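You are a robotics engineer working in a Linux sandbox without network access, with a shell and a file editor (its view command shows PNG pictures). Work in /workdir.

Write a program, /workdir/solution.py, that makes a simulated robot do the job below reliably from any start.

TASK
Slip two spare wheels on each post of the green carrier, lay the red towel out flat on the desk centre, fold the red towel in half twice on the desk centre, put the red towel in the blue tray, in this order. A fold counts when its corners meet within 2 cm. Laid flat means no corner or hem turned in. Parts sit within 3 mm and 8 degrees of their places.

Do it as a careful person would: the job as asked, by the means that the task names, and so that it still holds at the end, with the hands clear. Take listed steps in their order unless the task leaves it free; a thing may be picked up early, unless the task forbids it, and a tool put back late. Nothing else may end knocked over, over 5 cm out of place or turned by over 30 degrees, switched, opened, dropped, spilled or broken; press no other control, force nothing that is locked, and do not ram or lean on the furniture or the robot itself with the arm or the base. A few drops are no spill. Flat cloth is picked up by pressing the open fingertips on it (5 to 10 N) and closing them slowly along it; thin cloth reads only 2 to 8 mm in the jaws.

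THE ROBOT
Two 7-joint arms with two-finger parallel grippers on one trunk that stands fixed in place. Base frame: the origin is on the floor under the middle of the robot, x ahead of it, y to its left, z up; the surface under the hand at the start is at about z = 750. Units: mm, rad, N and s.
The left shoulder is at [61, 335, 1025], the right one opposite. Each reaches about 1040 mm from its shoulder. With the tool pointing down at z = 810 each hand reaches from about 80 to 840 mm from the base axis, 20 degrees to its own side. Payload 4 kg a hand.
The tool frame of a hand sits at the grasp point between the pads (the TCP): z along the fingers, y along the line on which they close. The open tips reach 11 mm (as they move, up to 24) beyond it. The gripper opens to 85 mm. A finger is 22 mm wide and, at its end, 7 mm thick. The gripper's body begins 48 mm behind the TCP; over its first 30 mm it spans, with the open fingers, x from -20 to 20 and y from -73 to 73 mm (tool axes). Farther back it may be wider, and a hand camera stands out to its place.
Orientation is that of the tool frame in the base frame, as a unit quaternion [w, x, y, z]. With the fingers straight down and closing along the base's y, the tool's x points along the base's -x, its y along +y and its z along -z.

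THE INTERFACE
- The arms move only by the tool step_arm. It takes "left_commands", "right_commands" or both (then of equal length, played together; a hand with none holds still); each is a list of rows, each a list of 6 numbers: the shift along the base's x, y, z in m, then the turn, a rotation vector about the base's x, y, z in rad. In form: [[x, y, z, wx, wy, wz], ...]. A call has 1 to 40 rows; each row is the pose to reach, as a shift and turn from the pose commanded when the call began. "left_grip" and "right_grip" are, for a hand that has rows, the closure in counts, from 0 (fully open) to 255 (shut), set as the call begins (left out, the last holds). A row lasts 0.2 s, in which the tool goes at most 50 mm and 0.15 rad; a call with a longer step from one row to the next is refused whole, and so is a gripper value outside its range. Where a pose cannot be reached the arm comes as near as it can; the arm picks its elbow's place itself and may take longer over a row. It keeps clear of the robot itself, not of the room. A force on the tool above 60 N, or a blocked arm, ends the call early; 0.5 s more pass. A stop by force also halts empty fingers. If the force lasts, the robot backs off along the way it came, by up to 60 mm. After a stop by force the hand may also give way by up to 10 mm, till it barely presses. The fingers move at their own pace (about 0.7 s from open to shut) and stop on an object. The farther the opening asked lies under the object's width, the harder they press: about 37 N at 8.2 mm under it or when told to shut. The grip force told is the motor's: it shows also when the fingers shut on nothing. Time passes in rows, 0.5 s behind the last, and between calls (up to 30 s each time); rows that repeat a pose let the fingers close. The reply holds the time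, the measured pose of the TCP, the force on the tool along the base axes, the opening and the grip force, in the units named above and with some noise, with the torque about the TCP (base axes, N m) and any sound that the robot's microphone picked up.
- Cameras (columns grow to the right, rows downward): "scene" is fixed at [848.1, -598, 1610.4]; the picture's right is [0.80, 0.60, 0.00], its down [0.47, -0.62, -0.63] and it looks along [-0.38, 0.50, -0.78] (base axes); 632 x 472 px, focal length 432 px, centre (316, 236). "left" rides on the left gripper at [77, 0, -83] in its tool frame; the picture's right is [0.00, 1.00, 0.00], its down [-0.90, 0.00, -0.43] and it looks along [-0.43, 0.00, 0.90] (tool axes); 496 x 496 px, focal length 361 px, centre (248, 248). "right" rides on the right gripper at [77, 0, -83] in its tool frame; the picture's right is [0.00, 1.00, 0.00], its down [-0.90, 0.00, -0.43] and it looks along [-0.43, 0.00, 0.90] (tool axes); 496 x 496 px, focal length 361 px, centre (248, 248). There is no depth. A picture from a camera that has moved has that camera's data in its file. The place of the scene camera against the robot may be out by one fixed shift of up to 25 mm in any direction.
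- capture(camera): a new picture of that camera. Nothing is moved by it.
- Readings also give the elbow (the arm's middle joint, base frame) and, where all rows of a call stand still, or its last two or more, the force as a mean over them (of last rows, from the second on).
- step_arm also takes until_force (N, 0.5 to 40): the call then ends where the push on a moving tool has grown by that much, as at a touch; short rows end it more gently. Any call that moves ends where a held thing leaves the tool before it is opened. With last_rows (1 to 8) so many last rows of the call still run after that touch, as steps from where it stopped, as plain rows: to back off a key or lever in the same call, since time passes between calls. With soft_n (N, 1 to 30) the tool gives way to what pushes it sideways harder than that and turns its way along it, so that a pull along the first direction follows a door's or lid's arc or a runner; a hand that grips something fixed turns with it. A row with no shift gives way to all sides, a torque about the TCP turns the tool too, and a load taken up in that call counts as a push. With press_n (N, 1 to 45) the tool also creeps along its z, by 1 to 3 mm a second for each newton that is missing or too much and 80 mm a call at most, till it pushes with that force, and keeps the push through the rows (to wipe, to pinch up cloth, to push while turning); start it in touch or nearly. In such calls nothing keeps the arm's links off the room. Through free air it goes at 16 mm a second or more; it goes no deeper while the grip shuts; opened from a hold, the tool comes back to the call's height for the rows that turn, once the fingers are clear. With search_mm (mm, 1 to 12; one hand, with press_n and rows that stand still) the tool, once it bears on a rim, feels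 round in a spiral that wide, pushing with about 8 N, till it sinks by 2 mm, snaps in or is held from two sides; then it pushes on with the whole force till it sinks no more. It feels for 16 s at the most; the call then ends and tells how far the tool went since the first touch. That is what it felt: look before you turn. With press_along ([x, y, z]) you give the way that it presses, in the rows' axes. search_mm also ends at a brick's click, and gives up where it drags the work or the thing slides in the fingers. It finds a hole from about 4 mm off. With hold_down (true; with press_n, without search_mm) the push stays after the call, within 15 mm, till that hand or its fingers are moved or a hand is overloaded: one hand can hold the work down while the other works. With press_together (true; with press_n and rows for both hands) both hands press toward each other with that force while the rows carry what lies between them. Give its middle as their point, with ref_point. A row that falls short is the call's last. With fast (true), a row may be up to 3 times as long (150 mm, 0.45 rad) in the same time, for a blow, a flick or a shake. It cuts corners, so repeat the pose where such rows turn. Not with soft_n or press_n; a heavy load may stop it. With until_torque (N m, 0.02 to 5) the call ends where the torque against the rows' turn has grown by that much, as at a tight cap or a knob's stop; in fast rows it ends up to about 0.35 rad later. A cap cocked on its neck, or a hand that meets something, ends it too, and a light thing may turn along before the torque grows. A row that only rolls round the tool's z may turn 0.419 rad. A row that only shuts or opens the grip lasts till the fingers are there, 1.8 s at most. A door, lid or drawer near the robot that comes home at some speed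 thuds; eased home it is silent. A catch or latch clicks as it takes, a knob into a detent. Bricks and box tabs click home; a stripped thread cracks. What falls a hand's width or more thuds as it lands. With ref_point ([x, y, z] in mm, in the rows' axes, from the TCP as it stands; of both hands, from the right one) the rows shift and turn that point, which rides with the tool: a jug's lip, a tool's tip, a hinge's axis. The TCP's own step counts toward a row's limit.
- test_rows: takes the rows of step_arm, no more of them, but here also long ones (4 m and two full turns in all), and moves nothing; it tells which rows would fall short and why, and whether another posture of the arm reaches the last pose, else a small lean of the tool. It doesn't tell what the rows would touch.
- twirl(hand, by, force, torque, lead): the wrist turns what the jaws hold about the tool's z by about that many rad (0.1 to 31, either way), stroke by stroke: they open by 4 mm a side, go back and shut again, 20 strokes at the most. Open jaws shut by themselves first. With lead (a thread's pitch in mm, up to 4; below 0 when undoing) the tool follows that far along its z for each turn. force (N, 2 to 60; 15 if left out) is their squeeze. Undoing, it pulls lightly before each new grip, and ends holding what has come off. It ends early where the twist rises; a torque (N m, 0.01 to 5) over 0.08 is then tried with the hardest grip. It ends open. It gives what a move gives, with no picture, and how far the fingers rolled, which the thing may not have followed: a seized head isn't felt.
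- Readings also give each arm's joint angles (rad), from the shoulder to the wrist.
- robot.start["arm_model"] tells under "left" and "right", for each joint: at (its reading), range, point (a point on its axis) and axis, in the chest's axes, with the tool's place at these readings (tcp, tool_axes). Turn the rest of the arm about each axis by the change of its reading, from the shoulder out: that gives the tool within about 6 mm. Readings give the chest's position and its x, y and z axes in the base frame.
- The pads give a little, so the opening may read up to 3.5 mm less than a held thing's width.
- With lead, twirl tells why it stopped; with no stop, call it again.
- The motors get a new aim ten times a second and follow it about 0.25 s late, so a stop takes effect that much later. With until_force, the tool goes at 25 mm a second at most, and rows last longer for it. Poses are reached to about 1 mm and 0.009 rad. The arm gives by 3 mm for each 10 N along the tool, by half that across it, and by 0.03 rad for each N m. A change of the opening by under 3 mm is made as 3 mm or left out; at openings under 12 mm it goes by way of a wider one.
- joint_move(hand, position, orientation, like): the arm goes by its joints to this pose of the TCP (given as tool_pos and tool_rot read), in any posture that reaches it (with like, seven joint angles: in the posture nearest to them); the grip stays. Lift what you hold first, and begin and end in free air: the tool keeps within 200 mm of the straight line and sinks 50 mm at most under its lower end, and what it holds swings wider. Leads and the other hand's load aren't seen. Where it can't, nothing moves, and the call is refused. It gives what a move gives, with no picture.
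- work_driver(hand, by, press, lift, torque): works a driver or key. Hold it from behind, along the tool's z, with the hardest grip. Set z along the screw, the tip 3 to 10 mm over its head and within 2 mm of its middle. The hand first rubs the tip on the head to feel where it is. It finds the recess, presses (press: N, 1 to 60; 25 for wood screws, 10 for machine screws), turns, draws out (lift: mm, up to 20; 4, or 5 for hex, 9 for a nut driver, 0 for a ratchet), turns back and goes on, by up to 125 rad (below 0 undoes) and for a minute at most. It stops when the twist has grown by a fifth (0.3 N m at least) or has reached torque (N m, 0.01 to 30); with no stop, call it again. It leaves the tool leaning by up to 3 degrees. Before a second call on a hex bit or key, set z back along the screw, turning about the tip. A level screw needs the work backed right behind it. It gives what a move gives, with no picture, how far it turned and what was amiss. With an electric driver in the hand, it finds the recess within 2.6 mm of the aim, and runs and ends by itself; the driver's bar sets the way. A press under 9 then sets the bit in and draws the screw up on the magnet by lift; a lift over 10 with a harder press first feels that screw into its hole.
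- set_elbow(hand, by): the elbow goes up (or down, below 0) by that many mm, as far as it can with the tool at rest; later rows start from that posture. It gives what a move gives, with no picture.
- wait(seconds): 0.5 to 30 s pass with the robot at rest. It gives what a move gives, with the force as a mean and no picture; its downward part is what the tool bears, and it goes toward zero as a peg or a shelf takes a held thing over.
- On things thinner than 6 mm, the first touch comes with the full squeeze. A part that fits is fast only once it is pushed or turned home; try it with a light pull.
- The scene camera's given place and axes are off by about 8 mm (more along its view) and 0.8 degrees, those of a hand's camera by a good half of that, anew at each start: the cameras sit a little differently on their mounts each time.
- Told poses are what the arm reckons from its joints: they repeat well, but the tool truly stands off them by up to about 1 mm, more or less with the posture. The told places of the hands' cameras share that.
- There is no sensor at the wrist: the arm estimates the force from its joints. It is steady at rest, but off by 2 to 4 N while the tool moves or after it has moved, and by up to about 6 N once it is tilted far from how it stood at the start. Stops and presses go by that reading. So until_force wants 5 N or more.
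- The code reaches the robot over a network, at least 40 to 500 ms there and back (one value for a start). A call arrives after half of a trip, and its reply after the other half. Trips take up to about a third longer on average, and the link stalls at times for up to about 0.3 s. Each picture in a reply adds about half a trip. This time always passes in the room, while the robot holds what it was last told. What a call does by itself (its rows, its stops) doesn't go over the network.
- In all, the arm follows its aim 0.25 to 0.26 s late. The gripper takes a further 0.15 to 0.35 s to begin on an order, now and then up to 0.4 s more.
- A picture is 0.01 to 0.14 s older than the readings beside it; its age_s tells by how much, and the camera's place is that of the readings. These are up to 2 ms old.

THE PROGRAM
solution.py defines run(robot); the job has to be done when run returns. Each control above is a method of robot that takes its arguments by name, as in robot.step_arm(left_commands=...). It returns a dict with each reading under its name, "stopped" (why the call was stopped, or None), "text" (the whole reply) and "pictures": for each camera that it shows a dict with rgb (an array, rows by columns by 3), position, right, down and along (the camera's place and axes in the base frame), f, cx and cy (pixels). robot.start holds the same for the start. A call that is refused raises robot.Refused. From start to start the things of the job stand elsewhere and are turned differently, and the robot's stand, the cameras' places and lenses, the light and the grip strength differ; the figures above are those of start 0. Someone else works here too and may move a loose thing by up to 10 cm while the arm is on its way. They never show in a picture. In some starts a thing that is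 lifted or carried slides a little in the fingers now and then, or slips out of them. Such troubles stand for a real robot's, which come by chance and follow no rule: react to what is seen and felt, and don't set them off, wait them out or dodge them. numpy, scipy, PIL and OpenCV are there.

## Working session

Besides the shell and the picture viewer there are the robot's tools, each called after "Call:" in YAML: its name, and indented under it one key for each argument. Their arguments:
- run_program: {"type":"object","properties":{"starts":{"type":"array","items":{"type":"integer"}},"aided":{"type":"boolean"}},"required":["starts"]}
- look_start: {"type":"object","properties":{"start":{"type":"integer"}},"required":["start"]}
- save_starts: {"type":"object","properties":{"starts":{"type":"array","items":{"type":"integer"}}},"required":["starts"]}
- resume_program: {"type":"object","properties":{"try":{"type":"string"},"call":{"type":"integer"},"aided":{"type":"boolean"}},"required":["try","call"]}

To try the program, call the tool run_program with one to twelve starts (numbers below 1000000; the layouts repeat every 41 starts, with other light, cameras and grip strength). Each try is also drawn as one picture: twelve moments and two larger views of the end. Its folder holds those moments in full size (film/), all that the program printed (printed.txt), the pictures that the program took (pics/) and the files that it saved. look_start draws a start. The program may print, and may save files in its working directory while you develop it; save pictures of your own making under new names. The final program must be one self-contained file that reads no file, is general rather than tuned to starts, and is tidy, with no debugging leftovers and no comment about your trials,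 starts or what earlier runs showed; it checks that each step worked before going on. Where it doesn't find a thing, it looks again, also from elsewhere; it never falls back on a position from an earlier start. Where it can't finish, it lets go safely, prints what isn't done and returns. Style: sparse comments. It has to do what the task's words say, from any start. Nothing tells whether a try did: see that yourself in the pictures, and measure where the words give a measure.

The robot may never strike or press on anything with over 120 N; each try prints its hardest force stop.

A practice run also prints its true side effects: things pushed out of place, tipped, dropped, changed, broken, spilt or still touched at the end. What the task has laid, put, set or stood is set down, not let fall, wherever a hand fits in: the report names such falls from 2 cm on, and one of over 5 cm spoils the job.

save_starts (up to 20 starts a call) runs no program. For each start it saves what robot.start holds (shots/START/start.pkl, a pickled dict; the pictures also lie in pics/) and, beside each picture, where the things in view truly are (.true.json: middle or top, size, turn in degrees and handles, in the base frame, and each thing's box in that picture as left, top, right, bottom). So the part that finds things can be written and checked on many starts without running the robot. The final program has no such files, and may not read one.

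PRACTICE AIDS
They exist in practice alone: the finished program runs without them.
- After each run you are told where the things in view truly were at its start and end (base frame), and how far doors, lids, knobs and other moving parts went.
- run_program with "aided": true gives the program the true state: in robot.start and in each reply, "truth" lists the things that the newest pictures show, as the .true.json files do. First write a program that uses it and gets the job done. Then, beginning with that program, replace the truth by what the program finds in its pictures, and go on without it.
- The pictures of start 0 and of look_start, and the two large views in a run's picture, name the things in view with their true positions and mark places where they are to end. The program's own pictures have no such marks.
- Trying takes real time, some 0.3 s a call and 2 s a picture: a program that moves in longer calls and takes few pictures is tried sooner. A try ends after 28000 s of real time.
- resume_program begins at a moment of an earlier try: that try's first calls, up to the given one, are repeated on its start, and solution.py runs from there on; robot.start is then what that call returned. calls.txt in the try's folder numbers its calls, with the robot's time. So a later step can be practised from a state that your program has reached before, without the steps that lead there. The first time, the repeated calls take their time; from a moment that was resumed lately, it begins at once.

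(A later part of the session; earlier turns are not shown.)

Call:
resume_program:
  try: "056_start63"
  call: 102
  aided: true

```text
start 63: the program ran to its end; ended at 299 s after 61 calls; force stops 0; side effects: none; picture: runs/059_start63/film.png
truly, at the start (base frame, mm): green wheel carrier middle [627.0, -230.0, 789.0], turned -79.0 degrees; white-rimmed spare wheel middle [469.0, -217.0, 768.0], turned -79.0 degrees; white-rimmed spare wheel middle [485.0, -299.0, 768.0], turned -79.0 degrees; white-rimmed spare wheel middle [546.0, -202.0, 768.0], turned -79.0 degrees; white-rimmed spare wheel middle [562.0, -285.0, 768.0], turned -79.0 degrees; red towel middle [573.0, 74.0, 770.0], its own corners [[566.0, 115.0, 753.0], [469.0, 41.0, 757.0], [680.0, -7.0, 753.0], [563.0, 213.0, 774.0]], 29% lying open; desk centre top [615.0, 60.0, 750.0], turned -90.0 degrees; pit tray top [562.0, 346.0, 754.0], turned -89.0 degrees; small plywood board middle [554.0, -243.0, 753.0], turned -79.0 degrees; blue tray middle [562.0, 346.0, 765.0], turned -89.0 degrees; wheel nut middle [715.0, -365.0, 780.0], turned -70.0 degrees; wheel nut middle [715.0, -410.0, 780.0], turned -120.0 degrees; hub carrier middle [718.0, -364.0, 766.0], turned -70.0 degrees; hub carrier middle [717.0, -412.0, 766.0], turned -120.0 degrees; drive shaft middle [778.0, -290.0, 753.0], turned -94.0 degrees; 2 mm black hex key middle [850.0, 175.0, 751.0], turned -102.0 degrees
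truly, at the end (base frame, mm): green wheel carrier middle [627.0, -230.0, 789.0], turned -79.0 degrees; white-rimmed spare wheel middle [469.0, -217.0, 768.0], turned -79.0 degrees; white-rimmed spare wheel middle [485.0, -299.0, 768.0], turned -79.0 degrees; white-rimmed spare wheel middle [546.0, -202.0, 768.0], turned -79.0 degrees; white-rimmed spare wheel middle [562.0, -285.0, 768.0], turned -79.0 degrees; red towel middle [631.0, 7.0, 763.0], its own corners [[722.0, -51.0, 780.0], [722.0, -56.0, 754.0], [705.0, -72.0, 757.0], [719.0, -67.0, 763.0]], 26% lying open; desk centre top [615.0, 60.0, 750.0], turned -90.0 degrees; pit tray top [562.0, 346.0, 754.0], turned -89.0 degrees; blue tray middle [562.0, 346.0, 765.0], turned -89.0 degrees
truly, parts that move: right suspension arm turns from 0 (shut) to 22 (open) degrees: -0 at the start, -0 to -0 on the way, -0 at the end
start MAX 15 [[-3, 9], [2, 10], [0, -5]] z [3, 9, 14, 31] bottom at 52 204.8
  pinched 12.5 MAX 15 [[-4, 10], [1, 11], [0, -4]] z [3, 9, 14, 31] bottom at 56 226.1
  hung 11.9 MAX 29 [[2, 15], [12, 15], [28, 2]] z [49, 65, 64, 74] bottom at 42 230.1
  down 11.9 MAX 24 [[-11, 14], [2, 11], [4, -5]] z [3, 8, 12, 31] bottom at 54 237.1
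(25, 76, 12, 3, 3, 0.5, 20) MAX 21 [[-11, 13], [0, 11], [-1, -5]] z [3, 8, 12, 31] bottom at 55 250.6
  pinched 13.5 MAX 21 [[-12, 14], [-1, 12], [-2, -4]] z [3, 8, 12, 31] bottom at 62 272.5
  hung 13.2 MAX 34 [[-4, 16], [9, 12], [26, 0]] z [55, 79, 74, 84] bottom at 55 276.5
  down 13.2 MAX 28 [[-17, 16], [-2, 11], [3, -4]] z [4, 7, 13, 30] bottom at 65 283.6
(25, 76, 12, 3, 3, 0.5, 20) MAX 27 [[-17, 16], [-3, 11], [0, -5]] z [4, 7, 13, 30] bottom at 64 298.0
```

```bash
cd /workdir; ls; wc -l src/*.py; cat b.sh v.sh; cat src/60_towel.py
```

```text
b.sh
dev
pics
runs
shots
solution.py
src
start0
v
v.sh
   65 src/00_head.py
   27 src/05_log.py
  126 src/10_view.py
  226 src/20_parts.py
  191 src/30_cloth.py
  208 src/40_rig.py
  192 src/50_wheels.py
  456 src/60_towel.py
 1491 total
#!/bin/bash
cat src/[0-8]*.py dev/$1.py > solution.py; python -m pyflakes solution.py 2>/dev/null; python -c "import ast;ast.parse(open('solution.py').read())"
#!/bin/bash
# v.sh RUN START BODY "a=1,b=2"
python dev/mk.py $1 $2 $3 && sed -i "s/PARAMS/dict($4)/g" solution.py
# ---------------------------------------------------------------- handling the towel

PINCH_OPENING = 36.
LEAST_REACH = 330.
PRESS = {'press_n': 7, 'press_along': [0, 0, -1]}
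SMOOTH = {**PRESS, 'press_n': 5}
Grip = namedtuple('Grip', 'point turn side cost')


def touching(point, turn, opening, height=0.):
    """The tool's place when its lowest fingertip is this high over a point of the desk."""
    x, y, z = np.moveaxis(turn.as_matrix(), -1, 0)
    return at(point, DESK + height + 11 * abs(x[..., 2]) + (opening / 2 + 7) * abs(y[..., 2])) - z * tip_length(opening)


def leaning(direction, degrees):
    """The turn that makes fingers which point down lean toward a direction."""
    return Rot.from_rotvec(-np.radians(degrees) * at(left_of(direction), 0))


def wrapped(degrees):
    return (degrees + 180) % 360 - 180


def least_tilt(hand, side, points, least=0):
    """The least tilt toward a side with which a hand reaches these points of the desk."""
    return next((t for t in range(least, 56, 2) if stretch(hand, at(points, DESK + 25), pointing(side, t)).max() < FAR - 15), 56)


def in_order(corners, along):
    """Four corners as [[near left, near right], [far left, far right]], seen along a direction."""
    pairs = corners[np.argsort(corners @ along)].reshape(2, 2, 2)
    return np.array([pair[np.argsort(-pair @ left_of(along))] for pair in pairs])


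class Desk:
    """The desk's free lane: u runs from the front edge away from the robot, v to the left of the lane's middle."""

    def __init__(self, edge, away, carrier, heap):
        self.origin, self.away, self.leftward, self.heading = edge, away, left_of(away), heading(away)
        self.carrier, self.heap, self.tray = carrier, heap, None

    def put_tray(self, middle, along):
        self.tray = middle, along * np.sign(along @ self.away)
        right, left = self.uv(self.carrier.corners())[:, 1].max(), self.uv(self.tray_rim())[:, 1].min()
        centre = np.median([right + 240, left - 215, self.uv(self.heap)[1] - 10])
        self.origin = self.spot(0, np.clip(centre, right + 190, left - 180) if left - right > 370 else (left + right) / 2)[:2]

    def spot(self, u, v=0., z=DESK):
        return at(self.origin + u * self.away + v * self.leftward, z)

    def uv(self, points):
        return (np.asarray(points)[..., :2] - self.origin) @ np.array([self.away, self.leftward]).T

    def limit(self, hand, v):
        """How far up the lane a leaning hand reaches."""
        shoulder = self.uv(SHOULDER[hand])
        return shoulder[0] + np.sqrt(max(935 ** 2 - (v - shoulder[1]) ** 2, 0))

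    def tray_rim(self):
        middle, along = self.tray
        corners = middle + np.array([[1, 1], [-1, 1], [-1, -1], [1, -1], [1, 1]]) * (TRAY / 2 + 2) @ [along, left_of(along)]
        return at(np.concatenate([np.linspace(a, b, 32) for a, b in zip(corners, corners[1:])]), DESK + 30)

    def obstacles(self):
        stacks = [Wheel(self.carrier.on_post(post, h), UP).circle(TYRE)[::4] for post in (0, 1) for h in (10, 35, 60)]
        return np.concatenate([self.tray_rim(), self.tray_rim() - 18 * UP, self.carrier.corners(), *stacks])


class Laundry:
    def __init__(self, rig, carrier):
        self.rig, self.carrier = rig, carrier
        self.desk = self.middle = self.view = self.bearer = self.crosswise = None
        self.missed, self.tried = [], []

    def overhead(self, target, distance, side=None, hand='right'):
        pose = viewpoint(hand, at(target, DESK), distance, bearing(hand, target) if side is None else side, 25, 8 * (distance > 300))
        self.rig.travel({**{other: parking(other) for other in HANDS}, hand: pose}, grip=85, hold=2)
        self.rig.unwind()
        self.view = self.rig.look(hand)
        return self.view

    def survey(self):
        """Find the towel and the desk's front edge."""
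        away, views = unit(self.carrier.top[:2]), []
        self.middle, whole = self.carrier.top[:2] + 300 * left_of(away) - 80 * away, False
        for back, aside in ((90, 0), (0, 60), (150, -60), (50, 200), (0, -160), (200, 100), (-120, 0)):
            away = unit(self.middle)
            views.append(self.overhead(self.middle - back * away + aside * left_of(away), 540, heading(away)))
            towel = Towel(views[-1], self.middle)
            if towel.found and not whole:
                self.middle, whole = towel.middle, towel.whole
            edge = whole and front_edge(views, np.array([self.middle, self.carrier.top[:2]]))
            LOG('survey', edge, whole, self.middle)
            if edge:
                self.desk = Desk(*edge, self.carrier, self.middle)
                return
        raise GiveUp("the desk's edge was not found" if whole else 'the towel was not found')

    def find_tray(self):
        desk = self.desk
        guess = desk.tray[0] if desk.tray else desk.spot(140, desk.uv(desk.heap)[1] + 320)[:2]
        for ahead, aside in ((0, 0), (0, 110), (0, -110), (120, 0), (-100, 0), (0, 240)):
            tray = spot_tray(self.overhead(guess + ahead * desk.away + aside * desk.leftward, 540))
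            if tray:
                desk.put_tray(*tray)
                LOG('tray', tray, 'desk', desk.heading, desk.spot(205))
                return
        raise GiveUp('the tray was not found')

    def see(self, shape):
        """The towel, seen whole from above."""
        for distance, back, aside in ((500, 0, 0), (540, 0, 0), (580, 40, 0), (580, 0, 150), (580, 0, -150), (580, 150, 0)):
            view = self.overhead(self.middle - back * self.desk.away + aside * self.desk.leftward, distance, self.desk.heading)
            towel = Towel(view, self.middle, DESK + shape.height)
            if towel.found:
                self.middle = towel.middle
                if towel.whole:
                    return towel
        raise GiveUp('the towel could not be seen whole')

    def pinch(self, grips, opening=PINCH_OPENING, least=2.3, thick=0., inward=np.zeros(2), step=np.zeros(2)):
        """Press the open fingertips on the cloth and close them. At a thick edge the hand rolls, so that both tips bear."""
        def rolled(hand, width):
            return leaning(inward, np.degrees(np.arcsin(thick / (max(width, 13) + 7)))) * grips[hand][1]

        def poses(height):
            return {hand: (touching(grips[hand][0], rolled(hand, opening), opening, height), rolled(hand, opening)) for hand in grips}

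        rig = self.rig
        rig.travel({**{hand: parking(hand) for hand in HANDS}, **poses(110)}, grip=opening)
        rig.move(poses(30), pace=25, hold=1)
        if any(norm(rig.place(hand) - place) > 14 for hand, (place, _) in poses(30).items()):
            LOG('verdict: not reached', {hand: rig.place(hand) - place for hand, (place, _) in poses(30).items()})
            self.missed += [grips[hand][0] for hand in grips]
            self.let_go(grips)
            return False
        rig.move(poses(6), pace=5, hold=1, until_force=10)
        rig.stay(grips, hold=5, **PRESS)
        for width in (*np.arange(opening - 10, 15, -10), 0):
            rig.move({hand: (rig.place(hand) + at(step, 0), rolled(hand, width)) for hand in grips}, hold=2, grip=width, **PRESS)
        LOG('pinch', {hand: (grips[hand][0], self.tips(hand), rig.opening(hand)) for hand in grips})
        rig.shift({hand: 26 * UP for hand in grips}, pace=13)
        LOG('pinched', {hand: rig.opening(hand) for hand in grips})
        held = self.holding(grips, least)
        if len(held) < len(grips):
            self.missed += [grips[hand][0] for hand in grips if hand not in held]
            rig.shift({hand: -18 * UP for hand in grips}, pace=10)
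            self.let_go(grips)
        return len(held) == len(grips)

    def holding(self, hands, least=1.2):
        return [hand for hand in hands if least < self.rig.opening(hand) < 30]

    def tips(self, hand):
        return self.rig.place(hand) + self.rig.turn(hand).apply(24 * UP)

    def carry(self, ways, pace):
        """Lead the fingertips through lists of (point, turn). Returns whether all hands still hold the cloth."""
        poses = {hand: [reaching(hand, *step) for step in way] for hand, way in ways.items()}
        LOG('room', self.rig.room(poses))
        for _ in range(3):
            if not self.rig.follow(poses, pace=pace):
                break
            hand = next(iter(poses))
            done = np.argmin([norm(self.rig.place(hand) - place) for place, _ in poses[hand]])
            poses = {hand: way[done:] for hand, way in poses.items()}
        return len(self.holding(ways)) == len(ways)

    def let_go(self, hands, opening=40, away=np.zeros(2)):
        self.rig.stay(hands, grip=opening)
        self.carry({hand: [(self.tips(hand) + at(away, z), self.rig.turn(hand)) for z in (45, 100)] for hand in hands}, 25)

    def corner_grips(self, hand, tip, first):
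        """The best ways to take a tip; first tells whether the hem follows it counter-clockwise."""
        desk, sign = self.desk, OUTWARD[hand]
        swings, tilts, deeper = (a.ravel() for a in np.meshgrid(np.arange(-90, 136, 15), np.arange(-20, 61, 10), (0, 12, 30)))
        sides = heading(tip.inward) + 15 * np.round((bearing(hand, tip.point) + sign * swings - heading(tip.inward)) / 15)
        turns = Rot.from_euler('ZYX', np.stack([sides, -tilts, 180 + 0 * tilts], 1), degrees=True)
        facing, misses = toward(sides) @ tip.inward, sum(norm(tip.point - p) < 45 for p in self.missed)
        points = tip.point + tip.inward * (16 + 13 * abs(facing) + deeper + 6 * misses)[:, None]
        points += toward(sides) * (np.clip(tilts / 15, -1, 1) * np.where(tilts * facing > 0, 9, 4))[:, None]
        places = touching(points, turns, PINCH_OPENING)
        reach = stretch(hand, places, turns)
        room = (norm(balls(places, turns)[:, :, None] - desk.obstacles()) - HAND_BALLS[:, 3:]).min((1, 2))
        final = sign * wrapped(sides - heading(tip.inward) + (45 if first else -45) - sign * 90)
        eased = np.clip(final, *((75, 100) if first == (hand == 'left') else (-10, 100)))
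        outer = desk.uv(points)[:, 0] - 20 * abs(toward(sides + 90) @ desk.away)
        cost = (abs(tilts) / 80 + deeper / 40 + abs(final - eased) / 70 + 2.5 * np.maximum(abs(facing) - .75, 0) + 9 * (room < 4)
                + np.maximum(12 - room, 0) / 16 + np.maximum(np.maximum(reach - FAR + 8, NEAR - reach), 0) / 8 + np.maximum(-outer, 0) / 10)
        return [Grip(points[i], turns[i], desk.heading + sign * eased[i], cost[i]) for i in np.argsort(cost)[:40]]

    def repeats(self, grips):
        """How often the towel has been taken at about these places before."""
        return sum(len(points) == len(grips) and all(norm(points - grip.point).min() < 60 for grip in grips.values()) for points in self.tried)

    def choose(self, towel):
        """Grips for both hands at the ends of a short hem, or else for one hand at a corner."""
        tips, options = sorted(towel.tips(), key=lambda tip: -tip.score)[:7], []
        worth = {tip.index: tip.score - .15 * sum(norm(tip.point - p) < 45 for p in self.missed) ** 2 for tip in tips}
        ways = {(hand, tip.index, first): self.corner_grips(hand, tip, first) for hand in HANDS for tip in tips for first in (True, False)}
        for (a, b), (first, second) in itertools.product(itertools.permutations(tips, 2), (HANDS, HANDS[::-1])):
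            hem, grips = towel.hem_score(a, b), {first: ways[first, a.index, True], second: ways[second, b.index, False]}
            if hem > .05 and norm(a.point - b.point) > 110:
                left, right = (np.array([balls(touching(g.point, g.turn, PINCH_OPENING), g.turn) for g in grips[hand]]) for hand in HANDS)
                cost = np.add.outer(*([g.cost for g in grips[hand]] for hand in HANDS)) + np.maximum(20 - gap(left[:, None], right), 0) / 6
                i, j = np.unravel_index(cost.argmin(), cost.shape)
                best = {'left': grips['left'][i], 'right': grips['right'][j]}
                crossed = max(between(best['left'].point - best['right'].point, toward(90)) - 90, 0)
                options.append((worth[a.index] + worth[b.index] + hem - .5 * cost.min() - crossed / 20, best))
        for tip, hand in itertools.product(tips, HANDS):
            grip = min(ways[hand, tip.index, True][0], ways[hand, tip.index, False][0], key=lambda g: g.cost)
            options.append((worth[tip.index] + .3 - grip.cost - 9 * (self.desk.limit(hand, 0) < LEAST_REACH), {hand: grip}))
        options = [(score - .35 * self.repeats(grips) ** 2, grips) for score, grips in options if score > -2]
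        if not options:
            raise GiveUp('no corner of the towel can be taken')
        grips = max(options, key=lambda o: o[0])[1]
        self.tried.append(np.array([grip.point for grip in grips.values()]))
        LOG('choose', [round(o[0], 2) for o in sorted(options, key=lambda o: -o[0])[:4]], {h: (g.point, g.turn.as_euler('ZYX', degrees=True)[:2], g.side, g.cost) for h, g in grips.items()})
        return grips

    def upright(self, hand, side):
        return leaning(self.desk.leftward, -7 * OUTWARD[hand]) * pointing(side)

    def hang(self, grips):
        """Lift the towel clear of the desk and pull the held hem taut. Returns the hands' distance."""
        rig, desk = self.rig, self.desk
        start = {hand: self.tips(hand)[:2] for hand in grips}
        middle, line = np.mean(list(start.values()), 0), start['left'] - start['right'] if len(grips) > 1 else np.zeros(2)
        span, ways = np.clip(norm(line), 185, 200) * (len(grips) > 1), {hand: [] for hand in grips}
        for part, z in ((.1, 880), (.4, 990), (.7, 1080), (1, 1150)):
            half = toward(heading(line) + part * wrapped(desk.heading + 90 - heading(line))) * (norm(line) + part * (span - norm(line))) / 2
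            for hand, grip in grips.items():
                a, b = (lean_and_side(hand, rig.place(hand), turn) for turn in (rig.turn(hand), self.upright(hand, grip.side)))
                point = middle + part * (desk.spot(70)[:2] - middle) + OUTWARD[hand] * half
                ways[hand].append((at(point, z), turn_of(a + part * (b - a))))
        if not self.carry(ways, 30) or len(grips) < 2:
            return span
        rig.stay(grips, hold=1)
        rig.shift({hand: at(desk.leftward * OUTWARD[hand] * (300 - span) / 2, 0) for hand in HANDS}, pace=2.5, until_force=5)
        LOG('taut', norm(self.tips('left') - self.tips('right')), [(rig.opening(h), rig.state[h + '_ft_force']) for h in HANDS])
        return norm(self.tips('left') - self.tips('right')) - 5

    def shake_out(self, grips):
        """Hang the towel and lay it down again. A hand that has a fold instead of a corner lets go first."""
        rig, span = self.rig, self.hang(grips)
        thin, thick = sorted(HANDS, key=rig.opening)
        if len(self.holding(grips)) == 2 and len(self.tried) > 2 and span < 205 and rig.opening(thin) < 5.2 < 6.5 < rig.opening(thick):
            rig.stay([thick], grip=40)
            rig.move({thick: parking(thick)})
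            grips, span = {thin: grips[thin]}, 0
            LOG('verdict: fold let go')
        if len(grips) == 1:
            grips = {hand: grip._replace(side=self.desk.heading + OUTWARD[hand] * (0, 45, 90)[len(self.tried) % 3]) for hand, grip in grips.items()}
            self.tried.append(self.desk.spot(385)[None, :2])
        self.lay(grips, span)

    def lay(self, grips, span):
        """Draw the hanging towel onto the desk; over the front edge if both hands hold it."""
        def draw(hands, pace, steps, limit=400.):
            self.carry({hand: [(desk.spot(min(u, limit, 391 - 19 * abs(toward(grips[hand].side) @ desk.leftward)), OUTWARD[hand] * span / 2, z),
                                self.upright(hand, grips[hand].side)) for u, z in steps] for hand in hands}, pace)

        desk, steps = self.desk, ((30, 1130), (130, 990), (280, 830), (300, 776))
        limits = {hand: desk.limit(hand, OUTWARD[hand] * span / 2) for hand in grips}
        short = [hand for hand in grips if limits[hand] < LEAST_REACH]
        if len(self.holding(grips)) == 2:
            draw(grips, 45, ((-35, 1150), (-35, 900)))
            steps = (40, 800), (240, 776)
        draw(grips, 25, steps, min(limits.values()))
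        LOG('laid', [self.rig.opening(h) for h in grips], limits)
        if self.holding(short):
            self.slide_up(*sorted(HANDS, key=lambda hand: hand not in short))
        else:
            draw([hand for hand in grips if hand not in short], 25, [(400, 761)])
            self.let_go(grips)
        self.middle, self.missed = desk.spot(205)[:2], []

    def slide_up(self, holder, hand):
        """While the hand that reaches no farther keeps its corner, press on the hem's middle; then slide the towel up the lane."""
        rig, desk, turn = self.rig, self.desk, pointing(self.desk.heading)
        u = desk.uv(self.tips(holder))[0]
        self.let_go([hand])
        view = rig.look_from(hand, (touching(desk.spot(u - 20, -20), turn, 76, 110), turn), grip=76)
        towel = Towel(view, desk.spot(u))
        hem = [a for a, b in desk.uv(towel.outline) if abs(b) < 10] if towel.found else []
        LOG('hem', u, max(hem, default=0))
        point = desk.spot(max(max(hem, default=u) - 25, 20))
        rig.move({hand: (touching(point, turn, 76, 25), turn)}, pace=25, hold=1)
        rig.move({hand: (touching(point, turn, 76, 4), turn)}, pace=5, until_force=10)
        rig.stay([hand], hold=4, hold_down=True, **PRESS)
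        self.let_go([holder])
        rig.move({holder: parking(holder)})
        rig.shift({hand: desk.spot(376) - point}, pace=14, hold=1, **PRESS)
        self.let_go([hand], 76)

    def well_placed(self, towel):
        near, far = self.desk.uv(in_order(towel.corners(), self.desk.away))
        room = norm(towel.outline[:, None] - self.desk.obstacles()[:, :2]).min()
        LOG('placed', near.ravel(), far.ravel(), room)
        return (near[:, 0].min() > 7 and far[:, 0].max() < 440 and abs(near + far)[:, 1].max() < 440 and room > 6
                and abs(heading((far - near).mean(0))) < 12 and norm(far - near).min() > 350)

    def spread(self):
        """Hang and lay the towel till it lies flat along the lane."""
        self.tried = []
        for _ in range(24):
            towel = self.see(FLAT)
            if towel.has(FLAT) and self.well_placed(towel):
                LOGPIC(self.rig, self.view, towel)
                return towel
            grips = self.choose(towel)
            LOGPIC(self.rig, self.view, towel, {h: (at(g.point, 0), g.turn) for h, g in grips.items()})
            if self.pinch(grips):
                self.shake_out(grips)
        raise GiveUp('the towel does not lie flat')

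    def corner_seen(self, view, guess, outward, level=DESK + 3):
        """The towel's outermost point near a guess."""
        towel = Towel(view, guess, level)
        close = towel.outline[norm(towel.outline - guess) < 45] if towel.found else []
        return close[(close @ outward).argmax()] if len(close) else guess

    def match_cameras(self, corner, outward, turn):
        """Correct the left camera on a corner that the right one has measured."""
        rig = self.rig
        rig.travel({'left': reaching('left', at(corner, DESK + 90), turn), 'right': parking('right')}, hold=2)
        view = rig.look('left')
        miss, ray = at(corner - self.corner_seen(view, corner, outward), 0), unit(at(corner, DESK) - view.place)
        if norm(miss) < 18:
            rig.errors['left'][:3] += (miss - ray * (miss @ ray)) @ view.axes
        LOG('matched', miss, rig.errors['left'])

    def plan_folds(self):
        """Choose the hand that will carry the towel, and fold crosswise first where a hand falls short of the lane's end."""
        self.find_tray()
        self.bearer = min(HANDS, key=lambda hand: norm(self.desk.tray[0] - SHOULDER[hand][:2]))
        self.crosswise = min(self.desk.limit(hand, OUTWARD[hand] * HEM / 2) for hand in HANDS) < LEAST_REACH or P['cross']

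    def frame(self, towel):
        """The corners near and far along the first fold's way, that way, and the second fold's way."""
        first, second = (self.desk.away, (1 if self.crosswise else -1) * OUTWARD[self.bearer] * self.desk.leftward)[::-1 if self.crosswise else 1]
        near, far = in_order(towel.corners(), first)
        along = unit((far - near).mean(0))
        LOG('frame', along, left_of(along) * np.sign(left_of(along) @ second))
        return near, far, along, left_of(along) * np.sign(left_of(along) @ second)

    def first_fold(self, towel):
        """Take two corners, draw the towel within reach, and lay them on the other two."""
        near, far, along, aside = self.frame(towel)
        outward, scale = np.outer([1, -1], left_of(along)), norm(far - near).mean() / SIDE
        hands = min(itertools.permutations(HANDS), key=lambda order: norm(near - [SHOULDER[hand][:2] for hand in order]).max())
        turns, points, pull = [pointing(heading(way)) for way in outward], near + 14 * along - 16 * outward, np.clip(norm(far.mean(0)) - 710, 20, 155)
        if self.crosswise:
            turns, pull = [pointing(heading(aside), least_tilt(hand, heading(aside), [near[k], far[k]])) for k, hand in enumerate(hands)], 50
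        k = hands.index('left')
        self.match_cameras(self.corner_seen(self.view, near[k], outward[k] - along), outward[k] - along, turns[k])
        if not self.pinch(dict(zip(hands, zip(points, turns))), least=3.3):
            return False
        start, far, span = points - pull * along, far - (pull + 18) * along, norm(points[0] - points[1]) - P['slack']
        for stage in ((0, 36), (.225, 126), (.5, 150), (.7, 116)), ((.9, 55), (1, 0)):
            # The upper layer lies a little aside, since the second fold gives it the shorter way.
            end = far.mean(0) + P['shift'] * aside + np.outer([.5, -.5], unit(far[0] - far[1])) * span
            end -= np.outer(P['aim'] - P['skew'] * outward @ aside, along)
            self.carry({hand: [(at(start[k] + part * (end[k] - start[k]), DESK + max(scale * z, 26)), leaning(-outward[k], 5) * turns[k])
                               for part, z in stage] for k, hand in enumerate(hands)}, 28)
            if stage[-1][0] < 1:
                LOG('fold1 guess', far.ravel())
                far = np.array([self.corner_seen(self.rig.look(hand), far[k], along + outward[k]) for k, hand in enumerate(hands)])
                along = -left_of(unit(far[0] - far[1]))
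                LOG('fold1 seen', far.ravel())
        self.let_go(HANDS, 26)
        self.middle = far.mean(0) - scale * SIDE / 4 * along
        return True

    def second_fold(self, towel):
        """Take one end, with one hand behind the other if there is room, and lay it on the other end."""
        near, far, along, aside = self.frame(towel)
        (source, target), backward, side = np.argsort(far @ aside), unit(near - far), heading(along)
        length = norm(far[0] - far[1])
        tilts = {hand: least_tilt(hand, side, np.array([far[source] - 96 * aside, far[target]]) - 13 * along, 16) for hand in HANDS}
        outer, inner = sorted(HANDS, key=lambda hand: (tilts[hand], norm(self.middle - SHOULDER[hand][:2])))
        backs = {outer: P['back']} if self.crosswise else {outer: 13, inner: 158}
        turns = {outer: pointing(side, tilts[outer]), inner: pointing(side, tilts[outer] + 17)}
        starts = {hand: far[source] + back * backward[source] + 19 * aside for hand, back in backs.items()}
        if not self.pinch({hand: (starts[hand], turns[hand]) for hand in backs}, 56, 5.5, 6, aside):
            return False
        corner = far[target] - 8 * aside
        for stage in ((.1, 10), (.3, 44), (.5, 60), (.7, 50)), ((.85, 28), (.95, 10)), ((1, 0),):
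            ends = {hand: corner + (back - P['fore']) * backward[target] - P['over'] * aside for hand, back in backs.items()}
            self.carry({hand: [(at(starts[hand] + part * (ends[hand] - starts[hand]), DESK + 36 + z * (length - 100) / 180),
                                leaning(aside, 16 * (1 - part)) * turns[hand]) for part, z in stage] for hand in backs}, 20)
            LOG('fold2 guess', corner)
            corner = self.corner_seen(self.rig.look(outer), corner, along + aside, DESK + 11)
            LOG('fold2 seen', corner, {h: self.tips(h) for h in HANDS})
        self.let_go(backs, 34)
        self.middle = corner - length / 4 * aside - norm(far - near).mean() / 2 * along
        return True

    def stow(self, towel):
        """Take all layers at the middle of the last fold, and draw the towel into the tray with the corners trailing."""
        near, far, along, aside = self.frame(towel)
        self.find_tray()
        rig, hand, (tray, lengthwise), k = self.rig, self.bearer, self.desk.tray, (far @ aside).argmin()
        point, depth = far[k] + P['at'] * (near[k] - far[k]) + P['inside'] * aside, norm(far[0] - far[1])
        turn = reaching(hand, at(point, 760), pointing(heading(along)))[1]
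        if not self.pinch({hand: (point, turn)}, P['opening'], P['least'], P['thick'], aside, P['anchor'] * aside):
            return False
        way = [(at(self.tips(hand)[:2] - back * aside, DESK + z), leaning(aside, P['roll']) * turn) for back, z in ((10, 60), (30, P['high']))]
        spin = heading(lengthwise) - heading(aside if self.crosswise else along)
        along, aside = toward(heading(along) + spin), toward(heading(aside) + spin)
        goal, turn = tray - (depth / 2 - P['end']) * aside + (.5 - P['at']) * 195 * along, leaning(aside, P['roll']) * pointing(heading(along))
        way += [(at(goal + back * aside, DESK + z), turn) for back, z in ((175, P['high']), (120, P['high']), (85, 98), (45, 66), (15, 42), (0, 30))]
        if self.carry({hand: way}, P['pace']):
            rig.shift({hand: -16 * UP}, pace=6, until_force=8)
            rig.stay([hand], hold=4, **SMOOTH)
            LOG('pressed', self.tips(hand), rig.opening(hand))
            for width in np.arange(28, P['release'] + 1, 12):
                rig.shift({hand: at(-P['unanchor'] * aside, 0)}, hold=2, grip=width, **SMOOTH)
        self.let_go([hand], P['release'])
        return True

    def in_tray(self):
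        """Whether the towel lies folded within the tray's rim."""
        for distance in (420, 520):
            view = self.overhead(self.desk.tray[0], distance, hand=self.bearer)
            tray, towel = spot_tray(view), Towel(view, self.desk.tray[0], DESK + STOWED.height)
            LOGPIC(self.rig, view, towel)
            LOG('stow', True, in_order(towel.corners(), self.desk.away).ravel(), *[f(in_order(towel.corners(), self.desk.away)) for f in (lambda c: norm(c[1] - c[0]), lambda c: norm(c[:, 0] - c[:, 1]))]) if towel.found else None
            if towel.found:
                self.middle = towel.middle
                if tray and towel.has(STOWED):
                    return np.all(abs((towel.outline - tray[0]) @ np.array([tray[1], left_of(tray[1])]).T) < TRAY / 2 - 2)
        return False

    def folded(self, fold, towel, shape):
        """Make a fold. Returns the towel if it then has this shape."""
        if not fold(towel):
            LOG(fold.__name__, False)
            return None
        towel = self.see(shape)
        LOGPIC(self.rig, self.view, towel)
        LOG(fold.__name__, True, in_order(towel.corners(), self.desk.away).ravel(), *[f(in_order(towel.corners(), self.desk.away)) for f in (lambda c: norm(c[1] - c[0]), lambda c: norm(c[:, 0] - c[:, 1]))])
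        return towel if towel.has(shape) else None

    def run(self):
        self.survey()
        for _ in range(8):
            self.plan_folds()
            towel = self.folded(self.first_fold, self.spread(), STRIP if self.crosswise else HALVED)
            towel = towel and self.folded(self.second_fold, towel, QUARTERED)
            if towel and self.stow(towel) and self.in_tray():
                return
        raise GiveUp('the towel did not come out neatly')
```

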